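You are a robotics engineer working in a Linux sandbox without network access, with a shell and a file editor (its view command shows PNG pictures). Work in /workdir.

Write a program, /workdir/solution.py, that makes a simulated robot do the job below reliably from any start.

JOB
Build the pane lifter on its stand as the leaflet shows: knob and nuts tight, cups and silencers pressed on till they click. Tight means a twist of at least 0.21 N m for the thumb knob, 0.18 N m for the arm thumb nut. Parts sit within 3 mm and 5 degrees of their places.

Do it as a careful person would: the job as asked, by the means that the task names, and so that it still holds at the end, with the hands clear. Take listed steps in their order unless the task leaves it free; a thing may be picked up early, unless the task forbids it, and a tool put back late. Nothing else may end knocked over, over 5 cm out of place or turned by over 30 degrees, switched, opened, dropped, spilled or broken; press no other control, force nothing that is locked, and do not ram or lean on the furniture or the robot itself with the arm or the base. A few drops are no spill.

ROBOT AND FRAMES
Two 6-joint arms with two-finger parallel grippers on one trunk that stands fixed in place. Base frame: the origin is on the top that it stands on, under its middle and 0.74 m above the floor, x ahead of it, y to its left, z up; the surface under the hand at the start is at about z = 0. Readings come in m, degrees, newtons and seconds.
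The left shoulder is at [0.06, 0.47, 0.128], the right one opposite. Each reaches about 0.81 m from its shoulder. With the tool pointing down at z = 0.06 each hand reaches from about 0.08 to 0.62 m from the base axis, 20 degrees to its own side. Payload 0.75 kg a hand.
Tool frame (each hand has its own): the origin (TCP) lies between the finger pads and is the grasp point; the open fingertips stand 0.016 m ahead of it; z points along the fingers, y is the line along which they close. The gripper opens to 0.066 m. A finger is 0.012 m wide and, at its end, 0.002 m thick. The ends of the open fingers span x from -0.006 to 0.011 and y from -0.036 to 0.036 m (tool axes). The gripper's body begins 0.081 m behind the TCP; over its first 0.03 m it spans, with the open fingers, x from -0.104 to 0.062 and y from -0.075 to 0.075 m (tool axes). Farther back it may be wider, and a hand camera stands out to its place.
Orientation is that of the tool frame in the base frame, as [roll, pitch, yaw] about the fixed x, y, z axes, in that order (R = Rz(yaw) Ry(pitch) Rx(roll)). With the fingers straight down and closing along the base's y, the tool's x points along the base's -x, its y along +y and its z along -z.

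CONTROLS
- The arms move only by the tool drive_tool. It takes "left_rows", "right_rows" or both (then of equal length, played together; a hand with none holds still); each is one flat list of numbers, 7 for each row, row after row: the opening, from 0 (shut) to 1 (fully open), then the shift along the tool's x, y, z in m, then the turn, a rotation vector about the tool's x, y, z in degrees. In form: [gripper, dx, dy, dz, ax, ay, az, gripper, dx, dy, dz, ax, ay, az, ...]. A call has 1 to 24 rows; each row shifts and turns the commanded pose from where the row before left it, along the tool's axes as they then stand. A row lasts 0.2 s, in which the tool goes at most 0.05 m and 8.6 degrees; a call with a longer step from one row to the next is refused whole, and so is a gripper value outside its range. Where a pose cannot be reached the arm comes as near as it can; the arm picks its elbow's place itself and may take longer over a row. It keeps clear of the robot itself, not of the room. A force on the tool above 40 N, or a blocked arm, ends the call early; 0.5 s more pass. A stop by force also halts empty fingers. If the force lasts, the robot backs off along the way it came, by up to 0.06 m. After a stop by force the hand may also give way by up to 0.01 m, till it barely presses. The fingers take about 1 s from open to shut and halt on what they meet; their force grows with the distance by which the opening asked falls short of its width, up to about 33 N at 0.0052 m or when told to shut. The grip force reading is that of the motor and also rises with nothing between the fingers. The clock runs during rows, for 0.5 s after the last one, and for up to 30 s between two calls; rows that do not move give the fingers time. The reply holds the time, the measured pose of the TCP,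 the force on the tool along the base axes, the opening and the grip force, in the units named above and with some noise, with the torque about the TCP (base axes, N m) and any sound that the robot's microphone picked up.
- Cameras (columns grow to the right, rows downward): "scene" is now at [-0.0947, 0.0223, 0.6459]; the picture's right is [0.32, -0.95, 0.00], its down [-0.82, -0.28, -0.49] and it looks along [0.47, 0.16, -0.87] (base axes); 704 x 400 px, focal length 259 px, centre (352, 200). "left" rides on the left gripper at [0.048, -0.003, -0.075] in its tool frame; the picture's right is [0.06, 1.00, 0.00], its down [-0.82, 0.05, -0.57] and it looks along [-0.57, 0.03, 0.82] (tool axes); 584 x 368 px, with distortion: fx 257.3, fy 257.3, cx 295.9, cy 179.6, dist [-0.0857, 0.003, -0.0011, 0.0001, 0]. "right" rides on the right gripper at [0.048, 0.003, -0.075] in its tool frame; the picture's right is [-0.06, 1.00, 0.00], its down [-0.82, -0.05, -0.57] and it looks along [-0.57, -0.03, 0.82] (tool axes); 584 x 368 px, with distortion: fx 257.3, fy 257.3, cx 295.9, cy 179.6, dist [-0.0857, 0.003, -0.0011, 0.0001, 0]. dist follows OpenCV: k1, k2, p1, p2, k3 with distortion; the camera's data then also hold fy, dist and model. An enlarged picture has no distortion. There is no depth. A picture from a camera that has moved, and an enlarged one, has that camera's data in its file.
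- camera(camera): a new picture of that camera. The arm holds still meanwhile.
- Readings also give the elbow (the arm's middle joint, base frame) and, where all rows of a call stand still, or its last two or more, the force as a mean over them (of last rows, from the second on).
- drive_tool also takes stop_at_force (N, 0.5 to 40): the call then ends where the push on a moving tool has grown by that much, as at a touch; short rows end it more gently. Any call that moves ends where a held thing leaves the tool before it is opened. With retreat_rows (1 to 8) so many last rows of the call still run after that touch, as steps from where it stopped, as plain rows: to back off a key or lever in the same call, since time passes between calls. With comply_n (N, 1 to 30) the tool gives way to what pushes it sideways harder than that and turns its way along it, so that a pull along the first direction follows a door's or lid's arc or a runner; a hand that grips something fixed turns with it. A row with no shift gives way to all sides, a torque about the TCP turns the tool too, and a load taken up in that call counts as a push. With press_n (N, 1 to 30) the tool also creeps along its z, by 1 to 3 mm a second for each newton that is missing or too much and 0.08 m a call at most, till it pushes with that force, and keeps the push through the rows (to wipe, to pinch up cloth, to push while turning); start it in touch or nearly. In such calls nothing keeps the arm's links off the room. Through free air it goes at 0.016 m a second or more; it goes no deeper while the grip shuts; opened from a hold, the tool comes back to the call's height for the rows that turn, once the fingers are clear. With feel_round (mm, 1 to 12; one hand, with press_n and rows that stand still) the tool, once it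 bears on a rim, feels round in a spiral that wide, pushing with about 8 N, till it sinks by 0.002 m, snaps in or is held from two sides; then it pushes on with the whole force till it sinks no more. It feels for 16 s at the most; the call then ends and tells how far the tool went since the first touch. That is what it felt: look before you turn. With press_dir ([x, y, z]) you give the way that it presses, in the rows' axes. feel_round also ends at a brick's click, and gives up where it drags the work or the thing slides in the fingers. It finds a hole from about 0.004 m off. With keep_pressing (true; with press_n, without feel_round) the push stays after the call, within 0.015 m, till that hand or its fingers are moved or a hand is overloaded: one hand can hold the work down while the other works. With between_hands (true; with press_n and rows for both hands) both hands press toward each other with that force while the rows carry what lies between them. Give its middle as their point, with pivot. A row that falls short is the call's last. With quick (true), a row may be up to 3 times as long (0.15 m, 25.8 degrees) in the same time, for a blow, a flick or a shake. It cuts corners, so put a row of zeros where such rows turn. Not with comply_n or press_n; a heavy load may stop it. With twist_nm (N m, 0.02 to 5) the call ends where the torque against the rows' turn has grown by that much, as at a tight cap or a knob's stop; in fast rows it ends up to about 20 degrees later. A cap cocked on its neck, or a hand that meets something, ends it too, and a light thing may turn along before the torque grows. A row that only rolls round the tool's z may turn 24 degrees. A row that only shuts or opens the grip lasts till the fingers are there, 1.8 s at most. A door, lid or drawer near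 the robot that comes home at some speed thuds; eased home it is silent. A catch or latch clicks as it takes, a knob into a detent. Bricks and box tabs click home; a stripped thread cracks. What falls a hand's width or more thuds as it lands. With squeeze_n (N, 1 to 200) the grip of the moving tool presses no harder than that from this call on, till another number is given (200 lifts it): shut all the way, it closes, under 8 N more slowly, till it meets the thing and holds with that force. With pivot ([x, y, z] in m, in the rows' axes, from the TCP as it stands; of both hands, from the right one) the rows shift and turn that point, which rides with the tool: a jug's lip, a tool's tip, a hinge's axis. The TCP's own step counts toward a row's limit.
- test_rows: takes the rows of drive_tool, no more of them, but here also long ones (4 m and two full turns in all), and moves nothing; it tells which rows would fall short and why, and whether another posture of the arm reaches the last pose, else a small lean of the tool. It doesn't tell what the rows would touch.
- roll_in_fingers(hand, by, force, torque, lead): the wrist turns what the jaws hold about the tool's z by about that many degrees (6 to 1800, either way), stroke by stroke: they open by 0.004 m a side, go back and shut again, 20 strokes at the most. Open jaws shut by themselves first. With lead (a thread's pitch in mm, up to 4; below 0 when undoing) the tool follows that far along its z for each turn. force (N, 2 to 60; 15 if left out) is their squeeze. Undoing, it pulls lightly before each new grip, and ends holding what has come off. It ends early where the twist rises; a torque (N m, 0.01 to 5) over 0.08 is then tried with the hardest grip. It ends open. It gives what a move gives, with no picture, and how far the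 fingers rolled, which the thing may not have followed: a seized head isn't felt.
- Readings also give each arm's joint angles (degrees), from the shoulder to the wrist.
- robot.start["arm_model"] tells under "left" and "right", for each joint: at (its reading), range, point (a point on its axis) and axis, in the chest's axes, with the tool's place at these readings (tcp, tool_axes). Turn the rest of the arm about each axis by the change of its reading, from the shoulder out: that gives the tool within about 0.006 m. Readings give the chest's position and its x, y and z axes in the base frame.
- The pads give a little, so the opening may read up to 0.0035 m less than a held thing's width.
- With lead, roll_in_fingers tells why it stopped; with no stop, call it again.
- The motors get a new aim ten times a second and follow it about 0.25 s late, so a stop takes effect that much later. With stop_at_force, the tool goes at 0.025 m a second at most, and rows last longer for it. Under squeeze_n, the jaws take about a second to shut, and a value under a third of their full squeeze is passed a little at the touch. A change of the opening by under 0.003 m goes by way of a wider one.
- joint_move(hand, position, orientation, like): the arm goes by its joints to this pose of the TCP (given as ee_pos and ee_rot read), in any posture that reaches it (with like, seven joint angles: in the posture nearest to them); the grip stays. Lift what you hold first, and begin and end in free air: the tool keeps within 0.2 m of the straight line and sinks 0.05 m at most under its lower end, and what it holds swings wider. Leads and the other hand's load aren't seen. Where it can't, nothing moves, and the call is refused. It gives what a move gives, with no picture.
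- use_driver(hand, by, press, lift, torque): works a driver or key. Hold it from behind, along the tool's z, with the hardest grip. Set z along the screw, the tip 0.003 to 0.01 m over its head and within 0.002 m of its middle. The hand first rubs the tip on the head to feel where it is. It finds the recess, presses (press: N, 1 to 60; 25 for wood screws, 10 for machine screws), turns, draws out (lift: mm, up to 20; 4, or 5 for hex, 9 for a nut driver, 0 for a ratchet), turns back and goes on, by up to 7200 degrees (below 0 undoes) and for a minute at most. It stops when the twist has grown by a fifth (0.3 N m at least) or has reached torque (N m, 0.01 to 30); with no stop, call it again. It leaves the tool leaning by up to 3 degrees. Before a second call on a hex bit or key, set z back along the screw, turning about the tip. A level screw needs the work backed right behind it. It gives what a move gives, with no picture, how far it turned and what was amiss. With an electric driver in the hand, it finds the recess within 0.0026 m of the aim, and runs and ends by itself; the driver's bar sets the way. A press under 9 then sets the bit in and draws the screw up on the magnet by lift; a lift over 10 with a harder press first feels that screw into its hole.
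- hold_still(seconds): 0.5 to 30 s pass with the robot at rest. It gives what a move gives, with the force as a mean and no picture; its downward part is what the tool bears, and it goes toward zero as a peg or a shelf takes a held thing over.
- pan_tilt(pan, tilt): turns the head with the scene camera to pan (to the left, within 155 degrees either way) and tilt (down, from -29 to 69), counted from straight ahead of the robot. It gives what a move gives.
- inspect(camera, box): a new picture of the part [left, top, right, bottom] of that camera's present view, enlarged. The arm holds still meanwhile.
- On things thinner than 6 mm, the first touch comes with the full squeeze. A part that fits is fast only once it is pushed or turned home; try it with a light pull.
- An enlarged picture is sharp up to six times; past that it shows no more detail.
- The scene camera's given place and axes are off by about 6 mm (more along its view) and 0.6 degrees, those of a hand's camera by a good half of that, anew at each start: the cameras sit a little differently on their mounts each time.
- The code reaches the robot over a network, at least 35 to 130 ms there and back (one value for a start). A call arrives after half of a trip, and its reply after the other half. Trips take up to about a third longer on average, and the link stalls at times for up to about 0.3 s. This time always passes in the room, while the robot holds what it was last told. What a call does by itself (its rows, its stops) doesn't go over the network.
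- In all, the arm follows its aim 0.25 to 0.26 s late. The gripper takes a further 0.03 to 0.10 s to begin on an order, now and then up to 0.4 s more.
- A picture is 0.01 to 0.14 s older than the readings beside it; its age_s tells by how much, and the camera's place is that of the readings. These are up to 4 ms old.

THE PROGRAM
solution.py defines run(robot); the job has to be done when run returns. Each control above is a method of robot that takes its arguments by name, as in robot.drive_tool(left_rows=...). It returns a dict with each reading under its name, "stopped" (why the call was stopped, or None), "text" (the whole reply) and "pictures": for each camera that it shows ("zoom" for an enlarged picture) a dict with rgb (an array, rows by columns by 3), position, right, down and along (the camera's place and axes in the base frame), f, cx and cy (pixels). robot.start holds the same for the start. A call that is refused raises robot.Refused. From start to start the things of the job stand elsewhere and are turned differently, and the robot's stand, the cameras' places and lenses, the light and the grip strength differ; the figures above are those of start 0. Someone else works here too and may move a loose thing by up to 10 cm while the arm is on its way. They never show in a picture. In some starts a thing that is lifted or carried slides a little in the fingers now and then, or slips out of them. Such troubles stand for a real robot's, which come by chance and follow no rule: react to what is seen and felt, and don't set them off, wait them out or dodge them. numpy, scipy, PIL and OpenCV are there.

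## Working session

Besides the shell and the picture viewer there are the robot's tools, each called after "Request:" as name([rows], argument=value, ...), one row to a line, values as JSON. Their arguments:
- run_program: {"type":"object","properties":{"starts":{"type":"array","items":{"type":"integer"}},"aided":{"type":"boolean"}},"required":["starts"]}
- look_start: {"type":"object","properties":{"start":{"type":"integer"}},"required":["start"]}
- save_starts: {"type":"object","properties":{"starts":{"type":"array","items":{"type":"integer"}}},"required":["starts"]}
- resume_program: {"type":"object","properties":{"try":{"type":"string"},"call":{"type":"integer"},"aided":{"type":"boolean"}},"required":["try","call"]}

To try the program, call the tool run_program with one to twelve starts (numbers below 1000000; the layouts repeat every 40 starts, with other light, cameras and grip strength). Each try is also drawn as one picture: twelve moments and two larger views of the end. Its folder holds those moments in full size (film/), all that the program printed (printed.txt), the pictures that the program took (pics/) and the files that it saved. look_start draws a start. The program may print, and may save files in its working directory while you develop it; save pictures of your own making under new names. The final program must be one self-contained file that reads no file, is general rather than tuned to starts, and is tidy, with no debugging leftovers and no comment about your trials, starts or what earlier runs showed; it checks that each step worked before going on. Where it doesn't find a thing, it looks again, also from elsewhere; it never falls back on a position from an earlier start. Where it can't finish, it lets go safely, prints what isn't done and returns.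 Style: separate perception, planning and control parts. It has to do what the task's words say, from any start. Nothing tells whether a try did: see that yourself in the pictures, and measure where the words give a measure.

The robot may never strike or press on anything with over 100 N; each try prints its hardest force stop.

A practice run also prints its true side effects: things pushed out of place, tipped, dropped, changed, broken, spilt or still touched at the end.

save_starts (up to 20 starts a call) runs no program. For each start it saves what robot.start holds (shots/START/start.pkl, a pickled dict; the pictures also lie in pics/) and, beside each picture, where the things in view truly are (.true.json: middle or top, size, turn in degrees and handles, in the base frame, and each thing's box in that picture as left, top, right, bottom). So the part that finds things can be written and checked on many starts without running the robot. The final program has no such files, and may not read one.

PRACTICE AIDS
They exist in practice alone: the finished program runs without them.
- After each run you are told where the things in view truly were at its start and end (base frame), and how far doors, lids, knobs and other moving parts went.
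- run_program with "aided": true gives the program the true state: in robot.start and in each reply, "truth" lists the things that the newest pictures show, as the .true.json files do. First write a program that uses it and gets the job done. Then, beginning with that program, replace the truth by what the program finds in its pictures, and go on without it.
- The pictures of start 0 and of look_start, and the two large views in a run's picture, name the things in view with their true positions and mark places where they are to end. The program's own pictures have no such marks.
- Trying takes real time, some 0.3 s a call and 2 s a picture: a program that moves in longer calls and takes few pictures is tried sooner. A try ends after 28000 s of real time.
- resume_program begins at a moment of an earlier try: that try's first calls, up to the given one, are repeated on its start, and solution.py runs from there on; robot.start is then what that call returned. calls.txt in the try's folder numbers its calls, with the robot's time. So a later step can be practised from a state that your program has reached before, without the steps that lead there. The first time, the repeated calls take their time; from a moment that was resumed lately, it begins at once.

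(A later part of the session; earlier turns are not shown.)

```bash
cd /workdir; cat parts/g_job.py
```

```text
# ======================================================================================
# The job
# ======================================================================================

class Unfinished(Exception):
    """The job cannot be brought to its end."""


class Scout:
    """Moves the arms through free air and takes the pictures that the world model needs."""

    TABLE = np.array([(0, 0.45, 0), (0, -0.45, 0), (0.3, 0.68, 0), (0.3, -0.68, 0), (0.72, 0.6, 0), (0.72, -0.6, 0)])

    def __init__(self, robot, world, planner):
        self.world, self.planner, self.link = world, planner, Link(robot, world)
        self.hands = {arm: Hand(self.link, arm) for arm in world.arms.values()}
        self.parked = set()

    def travel(self, arm, goal):
        route = self.planner.route(arm, goal)
        if route is None:
            raise Setback(f"the {arm.side} arm has no clear route")
        self.parked.discard(arm)
        self.hands[arm].follow(route)

    def park(self, but=None):
        for arm in self.hands:
            if arm is not but and arm not in self.parked:
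                self.travel(arm, self.planner.parking(arm))
                self.parked.add(arm)

    def go(self, arm, goal):
        """Takes one arm to a pose, with the other out of its way."""
        self.park(but=arm)
        self.travel(arm, goal)

    def look(self, arm, around=False):
        """Takes a picture with the hand's camera and returns the known things in it; `around` also seeks new ones."""
        view = self.link.picture(arm.side)
        found = self.world.observe(view, arm)
        if around:
            self.world.discover(view, arm)
        return found

    def visit(self, arm, point, roll=0.0, distance=0.23):
        """Looks at a point from above, if the arm can get there."""
        goal = self.planner.viewpoint(arm, point, roll * DEGREE, distance)
        if goal is None:
            return {}
        try:
            self.hands[arm].opening = FULL_OPENING
            self.go(arm, goal)
        except Setback as setback:
            print(f"No view from there: {setback}")
            return {}
        return self.look(arm, around=True)

    def nearest_arm(self, point):
        return min(self.hands, key=lambda arm: np.linalg.norm(point - arm.linkage.shoulder))

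    def scan(self, pan=0, tilt=58):
        """Looks over the table with the scene camera, at the whole and then at enlarged tiles."""
        self.park()
        self.link.move("pan_tilt", pan=pan, tilt=tilt)
        whole = self.link.picture("scene")
        self.world.observe(whole)
        for kinds in ([LEAFLET], [STAND], [BEAM, EJECTOR, CROSS_ARM]):
            self.world.discover(whole, kinds=kinds)
        corners = whole.project(apply(inverse(whole.given_pose), self.TABLE))
        size, low, high = whole.size / 3, np.maximum(corners.min(0), 0), np.minimum(corners.max(0), whole.size)
        columns, rows = np.ceil((high - low - size) / (size - 0.13 * whole.focal)).astype(int) + 1
        for top in np.linspace(low[1], high[1] - size[1], rows):
            for left in np.linspace(low[0], high[0] - size[0], columns):
                tile = self.link.picture("scene", (left, top, left + size[0], top + size[1]))
                self.world.observe(tile)
                self.world.discover(tile)

    def calibrate(self, stand):
        """Learns each arm's errors from views of the stand and the table in several postures."""
        for arm in sorted(self.hands, key=lambda arm: arm.linkage.shoulder[1]):
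            side = np.sign(arm.linkage.shoulder[1])
            for roll in (0, 90 * side, -90 * side):
                self.visit(arm, stand.middle(), roll)
            self.visit(arm, np.array([0.2, 0.24 * side, 0]), -150 * side)
            self.visit(arm, np.array([0.4, 0.36 * side, 0]))
        self.world.settle()

    def search(self, is_found):
        """Looks in ever more ways until the test holds."""
        stands = [stand.pose() for stand in self.world.things(STAND)]
        points = [apply(pose, (x, y, 0)) for pose in stands for x in (0.09, -0.09) for y in (0.09, -0.09)]
        points += [np.array([x, y, 0]) for y in (-0.5, -0.25, 0, 0.25, 0.5) for x in (0.15, 0.35, 0.55)]
        looks = [partial(self.scan, 0, 58), partial(self.scan, 30, 50), partial(self.scan, -30, 50)]
        looks += [partial(self.visit, self.nearest_arm(point), point, roll) for roll in (0, 160) for point in points]
        for look in looks:
            if is_found():
                return True
            look()
        return is_found()


class Job:
    """Fills the places in the leaflet's order, and tries each step anew after a setback."""

    ACTIONS = 30                     # the most picks, deliveries and repairs for one place
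    OFFSETS = np.array([(0, 0), (0, 0), (9, 0), (-4.5, 8), (-4.5, -8), (-14, 0), (7, 12), (7, -12)]) * 0.1 * MM
    GRIPPED = ((0.8, 0.3, 0.8), (0.8, 1, 0.4))                          # how far things may move, in mm and degrees
    NUDGED = (np.array([0.3, 0.3, 0.1]), np.array([0.15, 0.15, 0.3]))
    SEATED = (np.array([1, 1, 1.2]), np.array([1, 1, 1.5]))

    def __init__(self, robot):
        self.world = World(robot.start)
        self.stand, self.places = leaflet_order()
        self.planner = Planner(self.world, self.places)
        self.scout = Scout(robot, self.world, self.planner)
        self.hands, self.link = self.scout.hands, self.scout.link
        self.deliveries = 0          # how often the held part has been brought somewhere in vain
        self.cleared = set()         # the parts that have been checked for lying in the lifter's way

    def work(self):
        if not self.scout.search(lambda: self.world.things(STAND)):
            raise Unfinished("the stand was not found")
        self.stand.body = self.world.things(STAND)[0]
        self.scout.calibrate(self.stand.body)
        self.scout.search(self.world.is_complete)
        for place in self.places:
            self.clear_site()
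            self.fill(place)

    def finish(self):
        """Sets down whatever is held, takes the hands away and tells what is not done."""
        for arm in self.hands:
            for _ in range(3):
                if arm.held:
                    self.attempt(self.bring, arm, True)
        for _ in range(3):
            self.attempt(self.scout.park)
        missing = [place.name for place in self.places if not place.is_done]
        print("Not done: " + ", ".join(missing) if missing else "The pane lifter is built.")

    def first_place(self, kind):
        return min((place for place in self.places if place.kind is kind), key=lambda place: place.is_done)

    def holder(self):
        return next((arm for arm in self.hands if arm.held), None)

    def clear_site(self):
        """Sets aside the parts that the growing lifter would cover, also those that have fallen there meanwhile."""
        for _ in range(12):
            fresh = [body for body in self.world.things(state="loose") if body not in self.cleared]
            body = next(filter(self.planner.is_in_the_way, fresh), None)
            self.cleared.update(fresh[:fresh.index(body) + 1] if body else fresh)
            if body is None:
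                return
            self.set_aside(body)

    def set_aside(self, body):
        """Moves a loose part to a free spot. False if it could not be taken."""
        for _ in range(3):
            if self.holder() is None and body in self.world.bodies:
                self.attempt(self.fetch, self.first_place(body.kind), [body], True)
        was_taken = self.holder() is not None
        for _ in range(3):
            if self.holder():
                self.attempt(self.bring, self.holder(), True)
        return was_taken

    def fill(self, place):
        for _ in range(self.ACTIONS):
            arm = self.holder()
            if arm is not None:
                self.attempt(self.bring, arm, arm.held.kind is not place.kind or self.deliveries >= 2)
            elif place.body:
                self.attempt(self.mend, place)
            elif self.scout.search(lambda: self.world.things(place.kind, "loose")):
                self.attempt(self.fetch, place, self.world.things(place.kind, "loose"))
            else:
                raise Unfinished(f"no part was found for the {place.name}")
            if place.is_done:
                return
        raise Unfinished(f"the {place.name} would not go on")

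    # Setbacks --------------------------------------------------------------------------

    def attempt(self, action, *arguments):
        known = len(self.world.bodies)
        try:
            action(*arguments)
        except Setback as setback:
            print(f"Setback: {setback}")
            try:
                for arm in self.hands:
                    if arm not in self.scout.parked:
                        self.back_off(arm)
                if len(self.world.bodies) < known:
                    self.scout.scan()
            except Setback as further:
                print(f"Setback while backing off: {further}")

    def back_off(self, arm):
        """Notes what a hand has lost, opens it if it is empty and lifts it clear."""
        hand = self.hands[arm]
        hand.relax()
        if arm.held and not self.still_holds(arm):
            self.world.forget(arm.held)
        if arm.held is None and hand.opening == 0:
            hand.set_opening(arm.width + FINGER_GAP)
        if arm.tool()[2, 3] < 0.16:
            self.rise(arm, max(0.11 - arm.tool()[2, 3], 0.045))
        self.scout.look(arm, around=True)

    def mend(self, place):
        """Looks anew at a part that was left unfinished at its place; screws it on, accepts it or takes it off."""
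        body, arm = place.body, self.planner.taker(place)[1]
        for spread, roll in ((1, 0), (2, 90), (4, -90)):
            self.world.move(body, place.base.body, place.local, "mounted", spread ** 2 * scatter(*self.SEATED))
            self.world.estimate.loosen(body, scatter(UP * place.thread / MM, 0))
            if body in self.scout.visit(arm, body.middle(), roll, 0.17):
                break
        else:
            place.body = None
            self.world.forget(body)
            raise Setback(f"the {place.name} is not at its place")
        aside, height, _ = place.misfit(body)
        if place.twist and aside < 3 * MM and height < place.thread + 2 * MM:
            self.resume_screwing(arm, place)
        elif self.link.has_clicked if place.clicks else place.is_filled():
            place.is_done = True
        else:
            place.body = None
            self.world.move(body, None, body.pose(), "loose", scatter(1, 1))
            self.fetch(place, [body])

    # Small moves -----------------------------------------------------------------------

    def rise(self, arm, height, way=UP):
        line = self.planner.line(arm, arm.tool(), shifted(arm.tool(), way * height))
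        if any(joints is None for joints in line):
            raise Setback(f"the {arm.side} arm cannot rise")
        self.hands[arm].follow([line])

    def aim(self, arm, delivery, height):
        return self.planner.carrying(arm, delivery.goal(height))

    def lower(self, arm, delivery, start, end, gently):
        """Lowers the held part from one height to another or till it rests, in short steps down to `gently`."""
        hand, goal, lag = self.hands[arm], start, 0.0
        while goal > end and lag < 2.5 * MM and not self.link.has_clicked:
            goal = max(goal - (2 * MM if goal > gently or goal < end + 5 * MM else 4 * MM), end)
            lag = -hand.step(self.aim(arm, delivery, goal))[2]
            if lag > 2.5 * MM and goal > end and not self.link.has_clicked:
                lag = -hand.step(self.aim(arm, delivery, goal), push=3)[2]

    def let_go(self, arm, opening, push=0.0):
        self.hands[arm].relax(push)
        self.hands[arm].set_opening(opening)

    def still_holds(self, arm):
        return arm.width > arm.held.grip.width * 0.6

    def check_load(self, arm):
        """Measures how the held part lies in the fingers, where it may have slid. False if it cannot be made out."""
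        body = arm.held
        if not self.still_holds(arm):
            raise Setback(f"the {body.kind.name} has slipped out of the fingers")
        self.world.let_slide(body, 1)
        view = self.link.picture(arm.side)
        self.world.refind(view, arm)
        return body in self.world.observe(view, arm)

    # Taking a part ---------------------------------------------------------------------

    def fetch(self, place, bodies, aside=False):
        grasp = self.planner.fetch(place, bodies, aside)
        if grasp is None:
            for body in bodies:
                self.scout.visit(self.scout.nearest_arm(body.middle()), body.middle(), 0, 0.18)
            if not aside:
                any(self.set_aside(other) for other in self.planner.neighbours(bodies))
            raise Setback(f"there is no way to take a {place.kind.name}")
        self.pick(grasp)

    def pick(self, grasp):
        arm, body, hand = grasp.arm, grasp.body, self.hands[grasp.arm]
        kind, grip = body.kind, body.grip

        def tool_at(height):
            return self.planner.near(arm, shifted(body.pose() @ grasp.local, grasp.way * height))

        self.planner.failures.setdefault(body, []).append(tool_at(0)[:3, :3])
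        hand.opening = grip.opening
        self.scout.go(arm, tool_at(self.planner.HOVER))
        self.sight(arm, body)
        if not self.planner.is_clear(grasp):
            raise Setback(f"the way to the {kind.name} is not clear")
        for height in (28 * MM, 15 * MM, 5 * MM):
            hand.step(tool_at(height))
        self.sight(arm, body)
        hand.reach(tool_at(0), 0.7 * MM)
        hand.relax()
        hand.set_opening(0)
        if abs(arm.width - grip.width) > 2.5 * MM + 0.06 * grip.width:
            self.world.unsettle(body)
            raise Setback(f"the fingers closed to {arm.width / MM:.0f} mm, which is no {kind.name}")
        held = in_fingers(grip, inverse(arm.tool()) @ body.pose())
        self.world.move(body, arm.fingers, held, "held", grip.scatter(*self.GRIPPED))
        self.deliveries = 0
        self.rise(arm, self.planner.HOVER, self.planner.way_out(grasp))
        del self.planner.failures[body]

    def sight(self, arm, body):
        """Makes sure by a close look that a loose part is where and what it was taken for."""
        found = self.scout.look(arm, around=True)
        if body in self.world.bodies and body not in found:
            self.world.unsettle(body)
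            found = self.scout.look(arm)
        is_sunk = apply(body.pose(), body.kind.shape.corners)[:, 2].min() < -2.5 * MM
        if is_sunk or body not in found or body not in self.world.bodies:
            if body in self.world.bodies:
                self.world.forget(body)
                self.scout.look(arm, around=True)
            raise Setback(f"the {body.kind.name} is not as it was seen")

    # Bringing it somewhere -------------------------------------------------------------

    def bring(self, arm, aside):
        self.deliveries += 1
        self.link.has_clicked = False
        delivery = self.planner.deliver(arm, self.first_place(arm.held.kind), arm.held.grip, arm.held.local, aside)[1]
        if delivery is None:
            raise Setback(f"there is nowhere to bring the {arm.held.kind.name}")
        if delivery.place:
            self.mount(arm, delivery)
        else:
            self.put_down(arm, delivery)

    def put_down(self, arm, delivery):
        body = arm.held
        self.scout.go(arm, self.aim(arm, delivery, self.planner.HOVER))
        self.check_load(arm)
        self.scout.look(arm, around=True)
        if Space(self.world).around(body.kind.shape, delivery.pose) < 8 * MM:
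            raise Setback("the chosen spot on the table is taken")
        self.hands[arm].step(self.aim(arm, delivery, 20 * MM))
        self.hands[arm].reach(self.aim(arm, delivery, 7 * MM), 1 * MM, tries=2)
        self.lower(arm, delivery, 7 * MM, -6 * MM, -6 * MM)
        self.let_go(arm, arm.width + 6 * MM if delivery.spills else body.grip.opening)
        if delivery.spills:
            self.world.forget(body)
            self.rise(arm, self.planner.HOVER, -arm.tool()[:3, 2])
            self.scout.visit(arm, delivery.pose[:3, 3], 0, 0.2)
            return
        body.rest, body.detail = delivery.rest, 0.0
        pose = shifted(delivery.pose, (body.pose() - delivery.pose)[:3, 3] * (1, 1, 0))
        spread = table_scatter(body.kind.rests[body.rest], (3, 3, 0.3), (0.4, 0.4, 4))
        self.world.move(body, None, pose, "loose", spread)
        self.rise(arm, self.planner.HOVER)
        self.sight(arm, body)

    def mount(self, arm, delivery):
        place, body = delivery.place, arm.held
        for other in self.world.things(state="mounted"):
            self.world.estimate.loosen(other, scatter(*self.NUDGED))
        self.scout.go(arm, self.planner.peeking(arm, delivery, place.entries[0] + 30 * MM))
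        if not self.check_load(arm):
            raise Setback(f"the {body.kind.name} cannot be made out in the fingers")
        try:
            self.insert(arm, delivery)
        except Setback:
            self.hands[arm].relax()
            if not self.still_holds(arm):
                self.seat(place, body)
            raise
        self.seat(place, body)
        if place.twist and -arm.tool()[2, 2] > math.cos(6 * DEGREE):
            self.screw(arm, place)
        else:
            self.let_go(arm, place.kind.grip().opening, push=4 * place.clicks)
            if place.twist:
                raise Setback(f"the {place.name} has to be gripped anew to be turned")
        self.confirm(arm, place)

    def seat(self, place, body):
        place.body, body.rest = body, "upright"
        self.world.move(body, place.base.body, place.local, "mounted", scatter(*self.SEATED))

    def confirm(self, arm, place):
        """Lifts the open hand off a part and sees whether that sits in its place."""
        self.rise(arm, self.planner.HOVER)
        is_seen = place.body in self.scout.look(arm)
        place.is_done = self.link.has_clicked if place.clicks else is_seen and place.is_filled()
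        if not place.is_done:
            raise Setback(f"the {place.name} does not seem to sit right")

    # Putting it on ---------------------------------------------------------------------

    def insert(self, arm, delivery):
        """Brings the held part down to its seat or its thread, and presses it home if it is one that clicks."""
        place = delivery.place
        for height in (28 * MM, 14 * MM):
            self.hands[arm].step(self.aim(arm, delivery, place.entries[0] + height))
        ends = [entry + 3 * MM for entry in place.entries[1:]] + [place.thread - 2 * MM]
        for entry, end in zip(place.entries, ends):
            enough = max(end + 4 * MM, entry - 4 * MM if place.clicks else entry - 8 * MM if place.kind is SLEEVE else 0)
            self.enter(arm, delivery, entry, end, enough)
        if not self.link.has_clicked:
            self.check_load(arm)
            aside, height, angle = place.misfit(arm.held)
            if aside > 4 * MM or height > enough + 1 * MM or angle > 10 * DEGREE:
                raise Setback(f"the {place.name} has not gone on straight")
        if place.clicks:
            self.press(arm, delivery)

    def enter(self, arm, delivery, entry, end, enough):
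        """Lowers the held part past a height at which it may catch, and tries a little to the side where it does."""
        hand, place = self.hands[arm], delivery.place
        is_free = entry == place.entries[0]
        for delivery.offset in self.OFFSETS:
            hand.reach(self.aim(arm, delivery, entry + 4 * MM), 0.8 * MM, tries=3 if is_free else 1)
            self.world.let_slide(arm.held, 0.33)
            self.scout.look(arm)
            hand.reach(self.aim(arm, delivery, entry + 2.5 * MM), 0.4 * MM, tries=4 if is_free else 1)
            self.lower(arm, delivery, entry + 2.5 * MM, end, entry - 4 * MM)
            if place.misfit(arm.held)[1] > enough and not self.link.has_clicked:
                self.feel(arm, delivery, entry, end)
            if place.misfit(arm.held)[1] < enough or self.link.has_clicked:
                return
            hand.relax()
        raise Setback(f"the {place.name} keeps catching")

    def feel(self, arm, delivery, entry, end):
        """Rubs a part that has caught in growing circles, and follows it down where it drops in."""
        place = delivery.place
        caught = place.misfit(arm.held)[1]
        if caught > entry + 3 * MM:
            raise Setback(f"something is in the way of the {place.name}")
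        for radius in (1.8 * MM, 3 * MM):
            self.hands[arm].rub(radius)
            height = place.misfit(arm.held)[1]
            if height < caught - 1.3 * MM:
                delivery.offset = (arm.held.pose() - place.seat())[:2, 3]
                self.lower(arm, delivery, height, end, entry - 4 * MM)
                return

    def press(self, arm, delivery):
        """Presses ever harder, with some rubbing in between, till the part clicks."""
        for pushes in ((6, 12, 18), (12, 24)):
            for push in pushes:
                if not self.link.has_clicked:
                    self.hands[arm].step(self.aim(arm, delivery, -1 * MM), push=push)
            if not self.link.has_clicked:
                self.hands[arm].rub(1.5 * MM)
        if not self.link.has_clicked:
            raise Setback(f"the {delivery.place.name} does not click")

    def screw(self, arm, place):
        """Turns the gripped part on stroke by stroke until it is tight, and lets go of it."""
        hand, stroke = self.hands[arm], self.planner.STROKE
        for _ in range(14):
            is_tight = not hand.roll(stroke, twist=0.1) and self.tighten(hand, place)
            self.let_go(arm, place.kind.grip().opening)
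            if is_tight:
                return
            hand.roll(-stroke)
            self.regrip(arm, place)
        raise Setback(f"the {place.name} does not get tight")

    def regrip(self, arm, place):
        hand, goal = self.hands[arm], self.planner.screwing(arm, place, heading(arm.tool()) + math.pi)
        error = goal[:3, 3] - arm.tool()[:3, 3]
        if np.hypot(*error[:2]) > 1.5 * MM or abs(error[2]) > 2.5 * MM:
            hand.reach(goal, 1 * MM, 1.8 * MM)
            hand.relax()
        hand.set_opening(0)
        if abs(arm.width - place.kind.grip().width) > 4 * MM:
            raise Setback(f"the fingers have missed the {place.name}")

    def tighten(self, hand, place):
        """Turns on in small steps. True once the twist is well over what is asked, or the fingers slip above it."""
        twists = [0.0]
        while len(twists) < 26 and hand.aim[5] < self.planner.STROKE + 8 * DEGREE:
            hand.roll(hand.aim[5] + 3 * DEGREE)
            twists.append(hand.twist() - place.twist)
            if np.mean(twists[-2:]) > 0.11 or sum(twist > 0.05 for twist in twists) > 8:
                return True
        return False

    def resume_screwing(self, arm, place):
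        hand, out = self.hands[arm], place.seat()[:3, 3] - arm.linkage.shoulder

        def tool_at(height):
            return self.planner.near(arm, shifted(self.planner.screwing(arm, place, math.atan2(out[1], out[0])), UP * height))

        hand.opening = place.kind.grip().opening
        self.scout.go(arm, tool_at(self.planner.HOVER))
        self.scout.look(arm)
        for height in (28 * MM, 15 * MM, 5 * MM):
            hand.step(tool_at(height))
        self.regrip(arm, place)
        hand.step(arm.tool(), push=4)
        self.seat(place, place.body)
        self.screw(arm, place)
        self.confirm(arm, place)


def run(robot):
    job = Job(robot)
    try:
        job.work()
    except (Unfinished, Setback) as reason:
        print(f"Stopping: {reason}")
    job.finish()
```

```bash
cd /workdir; cat parts/e_plan.py
```

```text
# ======================================================================================
# Planning
# ======================================================================================

@dataclass(eq=False)
class Place:
    """Where a part belongs. Heights are counted up from its seat."""

    name: str
    kind: Kind
    base: "Place"                    # what bears the pegs or the port that it goes on
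    local: np.ndarray
    entries: tuple = ()              # the heights at which it meets them
    thread: float = 0.0              # the height at which its thread begins
    twist: float = 0.0               # N m that make it tight
    clicks: bool = False
    body: Body = None                # the part that has been put there
    is_done: bool = False

    def seat(self):
        return self.base.pose() @ self.local

    def pose(self):
        return self.body.pose() if self.body else self.seat()

    def misfit(self, body):
        """How far a body lies beside the seat and above it, and by what angle it is turned from it."""
        pose = inverse(self.seat()) @ body.pose()
        angle = max(tilt(pose), 0 if self.kind.is_round else abs(wrap(heading(pose), math.pi)))
        return np.hypot(*pose[:2, 3]), pose[2, 3], angle

    def is_filled(self):
        aside, height, angle = self.misfit(self.body)
        return aside < 2.5 * MM and abs(height) < 2.2 * MM and angle < 4.5 * DEGREE


def leaflet_order():
    """The stand, and the places in the order of the leaflet's steps."""
    def place(name, kind, base, x, z, *entries, **traits):
        local = flat(x * MM, 0, z * MM, 0 if kind.is_round else math.pi / 2)
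        return Place(name, kind, base, local, tuple(entry * MM for entry in entries), **traits)

    sides = {"left": 1, "right": -1}
    stand = Place("stand", STAND, None, np.eye(4))
    beam = place("main beam", BEAM, stand, 0, 50, 45.5, 17)
    ejector = place("ejector", EJECTOR, stand, 0, 62, 33.5, 5)
    knob = place("thumb knob", KNOB, stand, 0, 84, 11.5, thread=8 * MM, twist=0.21)
    arms = [place(f"{side} cross arm", CROSS_ARM, beam, way * STUD, 12, 24, 4) for side, way in sides.items()]
    nuts = [place(f"{side} thumb nut", NUT, beam, way * STUD, 24, 11.4, thread=5.5 * MM, twist=0.18)
            for side, way in sides.items()]
    silencers = [place(f"{side} silencer", SILENCER, ejector, way * PORT, 12.8, 9.2, clicks=True)
                 for side, way in sides.items()]
    posts = [(f"{end} {side}", arm, way * POST) for side, arm in zip(sides, arms) for end, way in (("far", -1), ("near", 1))]
    sleeves = [place(f"{name} sleeve", SLEEVE, arm, x, 15.7, 34.3) for name, arm, x in posts]
    cups = [place(f"{name} cup", CUP, arm, x, 40, 10, clicks=True) for name, arm, x in posts]
    return stand, [beam, ejector, knob, *arms, *nuts, *silencers, *sleeves, *cups]


def in_fingers(grip, pose):
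    """A part's pose in the tool frame once the fingers have centred and squared it."""
    pose = pose @ grip.pose
    axes = about_y(math.atan2(pose[0, 2], pose[2, 2])) @ about_z(math.pi * (pose[1, 1] < 0))
    return frame(pose[:3, 3] * (1, 0, 1), axes) @ inverse(grip.pose)


def gripping(kind, grip, pose, yaw, lean):
    """The tool's pose at a part, with the fingertips clear of what the part lies on."""
    axes = downward(yaw, lean)
    tool = frame(apply(pose, grip.point) - axes @ (grip.pad, 0, FINGERTIP - grip.bite), axes)
    tips = apply(tool, [(-4 * MM, 0, FINGERTIP), (11 * MM, 0, FINGERTIP)])
    return shifted(tool, UP * max(apply(pose, kind.shape.corners)[:, 2].min() + 2.5 * MM - tips[:, 2].min(), 0))


def cheapest(candidates, price):
    """Of candidates (least cost, choice), the (cost, choice) that is cheapest with its further price added."""
    best = (math.inf, None)
    for least, choice in sorted(candidates, key=lambda candidate: candidate[0]):
        if least >= best[0] - 0.03:
            break
        cost = least + price(choice)
        if cost < best[0]:
            best = (cost, choice)
    return best


class Space:
    """Points on everything that stands in the way."""

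    FAR, LINK_RADIUS = 30 * MM, 40 * MM
    SHY = 26 * MM                    # the robot keeps the gripper's body so far from itself

    def __init__(self, world, without=None, planned=()):
        things = [(body.kind, body.pose()) for body in world.bodies if body is not without and body.state != "held"]
        things += [(place.kind, place.seat()) for place in planned if place.body is None]
        self.points = np.vstack([apply(pose, kind.skin) for kind, pose in things])
        self.high = self.points[self.points[:, 2] > 70 * MM]
        self.apart = self.points         # without what the part that is to be lifted already leans on
        if without:
            self.apart = self.points[without.kind.shape.gaps(apply(inverse(without.pose()), self.points)) > 7 * MM]
        self.robot = np.vstack([apply(body.pose(), body.kind.skin) for body in world.things(state="robot")])

    def around(self, shape, pose):
        return shape.distance(apply(inverse(pose), self.points), self.FAR)

    def clearance(self, arm, joints, tool, opening, load=None):
        """The room around the hand and the forearm, and around a load given as (kind, pose in the tool frame)."""
        shoulder, _, elbow, wrist = arm.linkage.chain(joints)[1][:4]
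        room = min(self.around(finger_shape(opening), tool), self.around(GRIPPER_BODY, tool),
                   apply(tool, GRIPPER_BODY.corners)[:, 2].min())
        room = min(room, GRIPPER_BODY.distance(apply(inverse(tool), self.robot), self.FAR + self.SHY) - self.SHY,
                   np.hypot(*(wrist - shoulder)[:2]) - 0.135)
        along = np.clip((self.high - wrist) @ (elbow - wrist) / arm.linkage.fore ** 2, 0, 0.8)
        gaps = np.linalg.norm(self.high - wrist - along[:, None] * (elbow - wrist), axis=1)
        room = min(room, gaps.min() - self.LINK_RADIUS)
        if load:
            shape, pose = load[0].shape, tool @ load[1]
            upper_arm = apply(inverse(pose), np.linspace(shoulder, elbow, 12))
            room = min(room, shape.distance(apply(inverse(pose), self.apart), self.FAR),
                       shape.distance(upper_arm, 0.1) - self.LINK_RADIUS)
        return room


@dataclass
class Grasp:
    arm: Arm
    body: Body
    local: np.ndarray                # the tool's pose in the body's frame
    way: np.ndarray                  # the direction from which the hand comes


@dataclass
class Delivery:
    """Where a held part goes: into its place, spun about its axis, or else onto the table."""

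    pose: np.ndarray
    place: Place = None
    spin: np.ndarray = None
    rest: str = "upright"
    spills: bool = False             # whether it has yet to fall into that rest
    offset: tuple = (0.0, 0.0)       # by so much it is aimed beside the place

    def goal(self, height):
        return shifted(self.place.seat() @ self.spin if self.place else self.pose, (*self.offset, height))


class Planner:
    """Chooses arms, grasps, places on the table and routes. Costs are in units of about one handover."""

    LEANS = np.radians([0, 15, -15, 30, -30, 45, -45])
    TURNS = np.radians(np.arange(0, 360, 15))
    HOVER = 45 * MM                  # the hand looks from so far above its goal
    STROKE = 158 * DEGREE            # screwing turns the last joint from minus this to this
    RANKS = {"upright": 0, "lying": 4, "edge": 4.5, "inverted": 8}      # what it costs to stand a part up from each rest

    def __init__(self, world, places):
        self.world, self.places = world, places
        self.takers = {}             # place: what mounting its part costs at best, and with which arm
        self.failures = {}           # body: the tool axes with which grasping it has failed

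    def joints(self, arm, tool, reserve=0.0):
        """The joint angles for a pose, or None unless they keep clear of the arm's limits."""
        joints = arm.joints_for(tool)
        if not arm.linkage.allows(joints, (3 + 3 * reserve) * DEGREE) or joints[4] < (12 + 8 * reserve) * DEGREE:
            return None
        return joints if joints[2] - arm.linkage.crank > (21 + 3 * reserve) * DEGREE else None

    def eased(self, arm, tool, most=12, reserve=0.0):
        """The pose, leaned about the fingertips by as few degrees as bring it within reach; else None."""
        tip = apply(tool, UP * FINGERTIP)
        axis = unit(np.cross(tip - arm.linkage.shoulder, UP))
        way = 1 if arm.linkage.stretch(tool) > 0.95 else -1 if tool[2, 2] > -0.9 else 0
        for lean in way * np.arange(0, most + 0.1, 0.5) if way else (0,):
            pose = turned(tool, turn(axis * lean * DEGREE), tip)
            if arm.linkage.stretch(pose) < 1.01 and self.joints(arm, pose, reserve) is not None:
                return pose
        return None

    def near(self, arm, tool):
        """The pose, eased where it has to be."""
        pose = self.eased(arm, tool)
        return tool if pose is None else pose

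    def carrying(self, arm, pose):
        """The tool's pose that puts the held part at a pose."""
        tool = self.near(arm, pose @ inverse(arm.held.local))
        return shifted(tool, (pose - tool @ arm.held.local)[:3, 3])

    def strain(self, arm, tool, care=1.0):
        """What a pose costs by its lean and, as far as care is needed, by the arm's stretch and the camera's slant."""
        lean = math.acos(max(min(-tool[2, 2], 1), -1)) / DEGREE
        slant = math.acos(max(min(-tool[2, :3] @ arm.mount[:3, 2], 1), -1)) / DEGREE
        stretch = arm.linkage.stretch(tool)
        if lean > 56 or stretch > 1.03:
            return math.inf
        return 0.3 * (lean / 30) ** 2 + care * (0.4 * (max(slant - 40, 0) / 25) ** 2 + (max(stretch - 0.93, 0) / 0.075) ** 2)

    def crowding(self, arm, space, tools, opening, load, reserve):
        """What it costs to pass through poses by how tight they are. The load counts from the second on."""
        room = math.inf
        for index, tool in enumerate(tools):
            if tool is None:
                return math.inf
            room = min(room, space.clearance(arm, arm.joints_for(tool), tool, opening, load if index else None))
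            if room < (1 + reserve) * MM:
                return math.inf
        return 1.2 * max(1 - room / (12 * MM), 0) ** 2

    def column(self, arm, tool, rises, reserve, way=UP, give=0):
        """Poses above one another. The lowest may be eased by `give` degrees, the higher ones by more."""
        return (self.eased(arm, shifted(tool, way * rise), give + rise / (6 * MM), reserve) for rise in rises)

    # Taking a part ---------------------------------------------------------------------

    def grasps(self, body):
        """All poses of the tool in which the fingers close level across the body."""
        kind, pose = body.kind, body.pose()
        if kind.is_round and abs(pose[2, 2]) > math.cos(25 * DEGREE):
            yaws = [yaw for yaw in self.TURNS if abs(about_z(yaw)[:, 1] @ pose[:3, 2]) < 0.1]
        else:
            along = pose[:3, 2 if kind.is_round else 0]
            yaws = math.atan2(along[1], along[0]) + np.array([0, math.pi])
        return [gripping(kind, body.grip, pose, yaw, lean) for yaw in yaws for lean in self.LEANS]

    def take(self, body, onward, planned=(), reserve=1):
        """The cheapest (cost, Grasp) for a body, given what it costs to go on with it: onward(arm, body, held)."""
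        space, candidates = Space(self.world, body, planned), []
        for tool in self.grasps(body):
            local = inverse(body.pose()) @ tool
            held = in_fingers(body.grip, inverse(local))
            repeats = sum(np.trace(axes.T @ tool[:3, :3]) > 2.75 for axes in self.failures.get(body, []))
            for arm in self.world.arms.values():
                cost = self.strain(arm, tool) + 0.7 * repeats
                if cost < math.inf:
                    candidates.append((cost + onward(arm, body, held), Grasp(arm, body, local, UP)))
                    if tool[2, 2] > -0.9:
                        slanted = unit(UP / 4 - tool[:3, 2])
                        candidates.append((candidates[-1][0] + 0.5, Grasp(arm, body, local, slanted)))

        return cheapest(candidates, lambda grasp: self.tightness(grasp, space, reserve))

    def tightness(self, grasp, space, reserve):
        """What a grasp costs by how little room the hand has on its way down and up."""
        kind, tool, held = grasp.body.kind, grasp.body.pose() @ grasp.local, inverse(grasp.local)
        if GRIPPER_BODY.distance(apply(held, kind.skin), Space.FAR) < 6 * MM:
            return math.inf
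        tools = self.column(grasp.arm, tool, (0, 0.012, 0.028, self.HOVER, 0.07), reserve, grasp.way, 1 - reserve)
        is_on_pegs = grasp.body.pose()[2, 3] > 45 * MM
        return self.crowding(grasp.arm, space, tools, grasp.body.grip.opening, None if is_on_pegs else (kind, held), reserve)

    def way_out(self, grasp):
        """The direction in which to lift a part: as the hand came, and away from an arm's base that it would rub on."""
        skin = apply(grasp.body.pose(), grasp.body.kind.skin)
        outward = np.vstack([skin - base.pose()[:3, 3] for base in self.world.things(ARM_BASE)]) * (1, 1, 0)
        nearest = min(outward, key=np.linalg.norm)
        return grasp.way + 0.35 * unit(nearest) if np.linalg.norm(nearest) < 0.122 else grasp.way

    def is_clear(self, grasp):
        return self.tightness(grasp, Space(self.world, grasp.body), reserve=0) < math.inf

    def fetch(self, place, bodies, aside=False):
        """The best Grasp of one of the bodies for a place, or to set one aside; None if there is none."""
        known = {}

        def onward(arm, body, held):
            key = (arm, body.rest, *np.round(12 * held[:3, 2]))
            if key not in known:
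                known[key] = self.deliver(arm, place, body.grip, held, aside, reserve=1)[0]
            return known[key]

        def preference(cost, grasp):
            spans = [np.linalg.norm(grasp.body.middle() - arm.linkage.shoulder) for arm in self.world.arms.values()]
            return cost - 0.2 * max(spans) + 2 * max(1.25 - grasp.body.score, 0)

        for reserve in (1, 0.3):
            options = [option for option in (self.take(body, onward, reserve=reserve) for body in bodies) if option[1]]
            if options:
                return min(options, key=lambda option: preference(*option))[1]
        return None

    def is_in_the_way(self, body):
        """Whether the parts mounted before it would leave the hand too little room to take a body."""
        last = max(index for index, place in enumerate(self.places) if place.kind is body.kind)
        gaps = [cKDTree(apply(place.seat(), place.kind.skin)).query(apply(body.pose(), body.kind.skin))[0].min()
                for place in self.places[:last] if place.body is None]
        if not 8 * MM < min(gaps, default=1) < 0.13:
            return min(gaps, default=1) <= 8 * MM
        later = self.take(body, lambda *_: 0, self.places[:last])[0]
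        return later > 0.7 and later > self.take(body, lambda *_: 0)[0] + 0.3

    def neighbours(self, bodies):
        """The other loose parts that lie close to these, the closest first."""
        skins = cKDTree(np.vstack([apply(body.pose(), body.kind.skin) for body in bodies]))
        gaps = {other: skins.query(apply(other.pose(), other.kind.skin))[0].min()
                for other in self.world.things(state="loose") if other not in bodies}
        return sorted((other for other in gaps if gaps[other] < 70 * MM), key=gaps.get)

    # Bringing it somewhere -------------------------------------------------------------

    def deliver(self, arm, place, grip, held, aside=False, reserve=0):
        """The cheapest (cost, Delivery) for a part that the arm holds so."""
        if aside:
            return self.setting_down(arm, place.kind, grip, held, None, reserve)
        direct = self.mounting(arm, place, held, reserve)
        if direct[0] < 1:
            return direct
        further, taker = self.taker(place)
        cost, delivery = self.setting_down(arm, place.kind, grip, held, taker, reserve)
        return (cost + further, delivery) if cost + further + 0.3 * (1 - reserve) < direct[0] else direct

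    def mounting(self, arm, place, held, reserve):
        space, seat, candidates = Space(self.world), place.seat(), []
        if -held[2, 2] < math.cos((10 if place.twist else 38 if place.clicks else 56) * DEGREE):
            return math.inf, None
        out = seat[:3, 3] - arm.linkage.shoulder
        for angle in self.TURNS if place.kind.is_round else (0, math.pi):
            spin = flat(0, 0, 0, angle)
            tool = seat @ spin @ inverse(held)
            cost = self.strain(arm, shifted(tool, UP * place.entries[0]), care=2)
            if place.twist:          # the first stroke should be a whole one
                roll = wrap(math.atan2(out[1], out[0]) + math.pi - heading(tool))
                cost += max(abs(roll + self.STROKE) - 10 * DEGREE, 0) / (60 * DEGREE)
            else:                    # the camera should see what bears the part
                cost += 0.08 * (1 - tool[:2, 0] @ unit(place.base.pose()[:2, 3] - seat[:2, 3]))
            candidates.append((cost, Delivery(seat @ spin, place, spin)))

        def price(delivery):
            rises = (0, place.entries[0] / 2, place.entries[0], place.entries[0] + 0.03)
            tools = list(self.column(arm, delivery.pose @ inverse(held), rises, reserve, give=5 - reserve))
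            if any(tool is None for tool in tools):
                return math.inf
            bent = np.linalg.norm(difference(delivery.pose @ inverse(held), tools[2])[3:]) / DEGREE
            if bent > (6 if place.twist else 1.6) - reserve:
                return math.inf
            return 0.1 * bent + self.crowding(arm, space, tools, place.kind.grip().opening, None, reserve) / 3

        return cheapest(candidates, price)

    def peeking(self, arm, delivery, height):
        """The tool's pose above a place, drawn back till the camera sees past a round part to what it goes on."""
        tool, body, space = self.carrying(arm, delivery.goal(height)), arm.held, Space(self.world)
        back = -15 * MM * unit(tool[:3, 0] * (1, 1, 0))
        for _ in range(4 * body.kind.is_round):
            to_part = inverse(tool @ body.local)
            eye, peg = (to_part @ tool @ arm.mount)[:3, 3], (to_part @ delivery.goal(delivery.place.entries[0]))[:3, 3]
            further = self.eased(arm, shifted(tool, back))
            if not body.kind.shape.hides(eye, peg[None], 6 * MM)[0] or further is None:
                break
            if space.clearance(arm, arm.joints_for(further), further, body.grip.opening) < 12 * MM:
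                break
            tool = further
        return tool

    def screwing(self, arm, place, yaw):
        """The tool's pose at a part that is on its thread."""
        return self.near(arm, gripping(place.kind, place.kind.grip(), shifted(place.seat(), UP * place.thread / 3), yaw, 0))

    def taker(self, place):
        """What it costs at best to mount a part, and the arm that can do so."""
        if place not in self.takers:
            grip = place.kind.grip()
            holds = [in_fingers(grip, inverse(gripping(place.kind, grip, np.eye(4), 0, lean))) for lean in self.LEANS[:5]]
            self.takers[place] = min(((min(self.mounting(arm, place, held, 1)[0] for held in holds), arm)
                                      for arm in self.world.arms.values()), key=lambda option: option[0])
        return self.takers[place]

    def free_spots(self, arm, kind, taker, space):
        """Spots on the table with their costs and distances from the arm's shoulder, the cheapest first."""
        spots = np.mgrid[0.08:0.52:0.02, -0.4:0.41:0.02].reshape(2, -1).T
        room = cKDTree(space.points[:, :2]).query(spots)[0] - kind.span / 2
        own, other = (np.linalg.norm(spots - one.linkage.shoulder[:2], axis=1) for one in (arm, taker or arm))
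        costs = np.maximum(1 - room / 0.06, 0) ** 2 + 0.3 * own + 10 * np.maximum(other - 0.52, 0)
        costs += 10 * np.maximum(0.28 - np.minimum(own, other), 0)
        return [(spots[index], costs[index], own[index]) for index in np.argsort(costs)
                if room[index] > 0.02 and other[index] < 0.66]

    def setting_down(self, arm, kind, grip, held, taker, reserve):
        """The cheapest way onto the table, as upright as can be: for an arm that takes it again, or else aside."""
        space = Space(self.world, planned=() if taker else self.places)
        spots, candidates = self.free_spots(arm, kind, taker, space), []
        ways = [(*way, False) for way in kind.rests.items()] + ([(*grip.spill, True)] if grip.spill else [])
        ways += [(rest, pose @ flat(0, 0, 0, math.pi), spills) for rest, pose, spills in ways[1:]]
        for rest, resting, spills in ways:
            tool = resting @ inverse(held)
            if tool[2, 2] > -math.cos(56 * DEGREE) or (abs(tool[2, 1]) > 0.2 and not spills):
                continue
            reach = 0.57 + arm.linkage.hand * np.hypot(*tool[:2, 2])
            for spot, cost, _ in [entry for entry in spots if entry[2] < reach][:30]:
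                for yaw in self.TURNS[::2]:
                    pose = flat(*spot, 0, yaw) @ resting
                    strain = self.strain(arm, pose @ inverse(held), care=0.2)
                    candidates.append((1 + self.RANKS[rest] + cost + strain, Delivery(pose, rest=rest, spills=spills)))

        def price(delivery):
            tools = self.column(arm, delivery.pose @ inverse(held), (0, 0, 0.02, self.HOVER), reserve)
            cost = self.crowding(arm, space, tools, grip.opening, (kind, held), reserve)
            if cost < math.inf and not reserve and kind.is_round and delivery.rest in ("lying", "edge"):
                cost += min(1.5, self.righting(taker or arm, kind, delivery.pose, space),
                            self.righting(arm, kind, delivery.pose, space) + 0.7)
            return cost

        return cheapest(candidates, price)

    def righting(self, arm, kind, pose, space):
        """What it costs to take a round part that lies so from its top end, as the hand must to stand it up."""
        yaw, grip = math.atan2(pose[1, 2], pose[0, 2]), kind.grip()
        tools = [gripping(kind, grip, pose, yaw + spin, lean * DEGREE) for spin, lean in ((0, -45), (math.pi, 45))]
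        return min(self.crowding(arm, space, self.column(arm, tool, (0, 0.07), 1.5), grip.opening, None, 1) for tool in tools)

    # Moving through free air -----------------------------------------------------------

    def at_radius(self, arm, tool, least, most):
        """The pose shifted toward or away from the arm's shoulder till it lies within these distances of it."""
        out = (tool[:3, 3] - arm.linkage.shoulder) * (1, 1, 0)
        return shifted(tool, unit(out) * np.clip(np.linalg.norm(out), least, most) - out)

    def within_reach(self, arm, tool):
        """The joint angles for a pose, or for the nearest that the arm reaches on the way to an easy one."""
        nearer = self.at_radius(arm, tool, 0.36, 0.36)
        upright = frame(nearer[:3, 3], turn(np.cross(tool[:3, 2], -UP)) @ tool[:3, :3])
        for easy in (nearer, upright):
            step = difference(tool, easy)
            for share in np.linspace(0, 1, int(np.linalg.norm(step * (1, 1, 1, 0.2, 0.2, 0.2)) / 0.005) + 1):
                pose = self.eased(arm, tool @ nudge(step * share))
                if pose is not None:
                    return arm.joints_for(pose)
        return None

    def line(self, arm, start, end):
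        """Joint angles along the straight line between two poses."""
        step = difference(start, end)
        count = math.ceil(max(np.linalg.norm(step[:3]) / 0.02, np.linalg.norm(step[3:]) / (7 * DEGREE), 1e-6))
        return [self.within_reach(arm, start @ nudge(step * (index + 1) / count)) for index in range(count)]

    def route(self, arm, goal):
        """The legs of the lowest clear route to a pose: up, across and down. None if there is none."""
        space, start = Space(self.world), arm.tool()
        load = arm.held and (arm.held.kind, arm.held.local)
        lowest = max(start[2, 3], goal[2, 3]) if np.linalg.norm(start[:3, 3] - goal[:3, 3]) < 0.15 else 0.08
        heights = [lowest] + [height for height in (0.12, 0.16, 0.19, 0.22, 0.26, 0.31) if height > lowest]
        best = (3 * MM, None)
        for height in heights:
            for radii in ((0, 1), (0.3, 0.46), (0.34, 0.36)):
                tops = [shifted(pose, UP * max(height - pose[2, 3], 0)) for pose in (start, goal)]
                across = self.crossing(arm, tops, radii, height)
                if across is None:
                    continue
                room = math.inf
                for joints in across[::-1]:
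                    room = min(room, space.clearance(arm, joints, arm.tool(joints), round(arm.width, 3), load))
                    if room <= best[0]:
                        break
                legs = [self.line(arm, start, tops[0]), across, self.line(arm, tops[1], goal)]
                if room > best[0] and all(joints is not None for leg in legs for joints in leg):
                    best = (room, [leg for leg in legs if len(leg) > 1 or leg is legs[2]])
                if best[0] > 18 * MM:
                    return best[1]
        return best[1]

    def crossing(self, arm, ends, radii, height):
        """Joint angles from one pose to the other, by the joints, no lower than a height and between two radii."""
        stations = [ends[0], *(self.at_radius(arm, end, *radii) for end in ends), ends[1]]
        stations = [self.within_reach(arm, station) for station in stations]
        if any(station is None for station in stations):
            return None
        path = stations[:1]
        for start, end in zip(stations, stations[1:]):
            change = difference(arm.tool(start), arm.tool(end))
            count = math.ceil(max(np.linalg.norm(change[:3]) / 0.033, np.abs(end - start).max() / (7 * DEGREE)))
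            for share in (np.arange(count) + 1) / max(count, 1):
                tool = arm.tool(start + share * (end - start))
                path.append(self.within_reach(arm, shifted(tool, UP * max(height - tool[2, 3], 0))))
        return None if any(joints is None for joints in path) else path

    def parking(self, arm):
        return frame(arm.linkage.shoulder * (1, 1, 0) + (0.26, 0, 0.3), downward(0))

    def viewpoint(self, arm, point, roll, distance=0.23):
        """A pose with a clear view of a point, the hand rolled by an angle from its usual stance, or None."""
        out = point - arm.linkage.shoulder
        space = Space(self.world)
        for lean in np.radians([0, 20] if np.hypot(*out[:2]) < 0.45 else [20, 0]):
            axes = downward(math.atan2(out[1], out[0]), lean) @ about_z(roll)
            joints = self.within_reach(arm, frame(point - axes @ (arm.mount[:3, 3] + (-distance / 3, 0, distance)), axes))
            if joints is not None and space.clearance(arm, joints, arm.tool(joints), FULL_OPENING) > 25 * MM:
                return arm.tool(joints)
        return None
```

```bash
cd /workdir/dev; ./ev 040_start122 0; echo; ./lg 040_start122 150 200 160
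```

```text
c6 add leaflet upright [628 97];c6 add stand upright [361 140];c6 add cross arm upright [265 524];c6 add ejector upright [439 359];c6 add main beam upright [110 262];c6 add cross arm upright [387 505 ];c7 add sleeve upright [199 184];c7 add cup upright [449 236];c7 add cup upright [410 11];c7 add cup upright [237 7];c8 add sleeve upright [ 440 -117 ];c8 add sleeve upright [330 -25];c8 add knob upright [ 573 -270];c8 add sil upright [ 497 -301];c8 add cup upright [ 480 -187];c8 add holder upright [ 436 -256];c8 add sil upright [361 -79];c8 add nut upright [488 -6];c8 add nut upright [ 261 -297];c11 add sleeve upright [ 114 -195];c38 PICK cup upright left [450 223 21] lean 0;c48 PUT upright [320 360] lean 0;c64 PICK cup upright right [409 0 21] lean 15;c80 PUT upright [ 200 -220] lean 15;c81 INJECT cup row 5;c82 ## the right arm was stopped: the held thing left the tool;c83 forget cup held [368 -57 90 ];c86 add cup lying [338 -15];c86 PICK main beam upright left [113 251 5] lean 0;c99 MOUNT main beam left [360 128 50];c102 refind held [ 4 0 11] 0 rx0 w32 -> held [ 3 -0 11] 0 rx0 w32.1;c136 DONE main beam aside 0 h 0 ang 0.5;c136 PICK ejector upright left [442 344 10] lean 0;c147 MOUNT ejector left [360 128 62];c148 INJECT ejector row 3;c149 ## the left arm was stopped: the held thing left the tool;c150 forget ejector held [417 204 116];c153 add ejector lying [424 262];c153 PICK ejector lying left [424 262 15] lean 0;c164 PUT upright spill [ 76 186] lean 48;c179 forget ejector held [ 80 177 17];c180 ## No view from there: the left arm has no clear route;c180 ## Stopping: the left arm has no clear route;c180 ## the left arm has no clear route;c183 ## the left arm has no clear route;c186 ## the left arm has no clear route;c189 ## Not done: ejector, knob, left cross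 arm, right cross arm, left nut, right nut, lef

c150  forget ejector held [417.7 204.4 116.9]
c153  look l bea^0.79 arm0.81 arm0.82 sta0.80 cup0.91 sle0.90 
c153  add ejector lying [424.2 262.7]
c153 PICK ejector lying left [424.1 262.7  15.9] lean 0  cpu 53
c156  look l F0.99 eje1.00 bea^0.70 sta0.87 
c160  look l F0.99 eje1.00 sta0.97 bea^0.85 
c161  reach 0.6/0.2
c164 PUT upright spill [ 76.3 186.4] lean 48
c167  look l eje*1.00 cup0.91 held [ 3.3  0.  13.2] 137.1 rx57.3 w21.7
c168  look l eje*1.00 cup0.88 held [ 3.3  0.  13.2] 142.4 rx57.3 w21.7
c170  reach 0.8/-0.0
c177  lower 7.0 -> -6.0: 1.7/-1.5 0.5/-0.0 0.4/-0.7 0.2/0.2 1.3/1.9 2.3/3.8 3.0/3.6  F [-2.8, -0.9, 9.4]
c179  forget ejector held [ 80.3 177.1  17.4]
c180 ## No view from there: the left arm has no clear route
c180 ## Stopping: the left arm has no clear route
c180 ## Setback: the left arm has no clear route
c183  look l F0.96 cup0.96 
c183 ## Setback: the left arm has no clear route
c186  look l F0.99 sle0.50 
c186 ## Setback: the left arm has no clear route
c189  look l F0.93 
c189 ## Not done: ejector, thumb knob, left cross arm, right cross arm, left thumb nut, right thumb nut, left silencer, right silencer, far left sleeve, near le
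```

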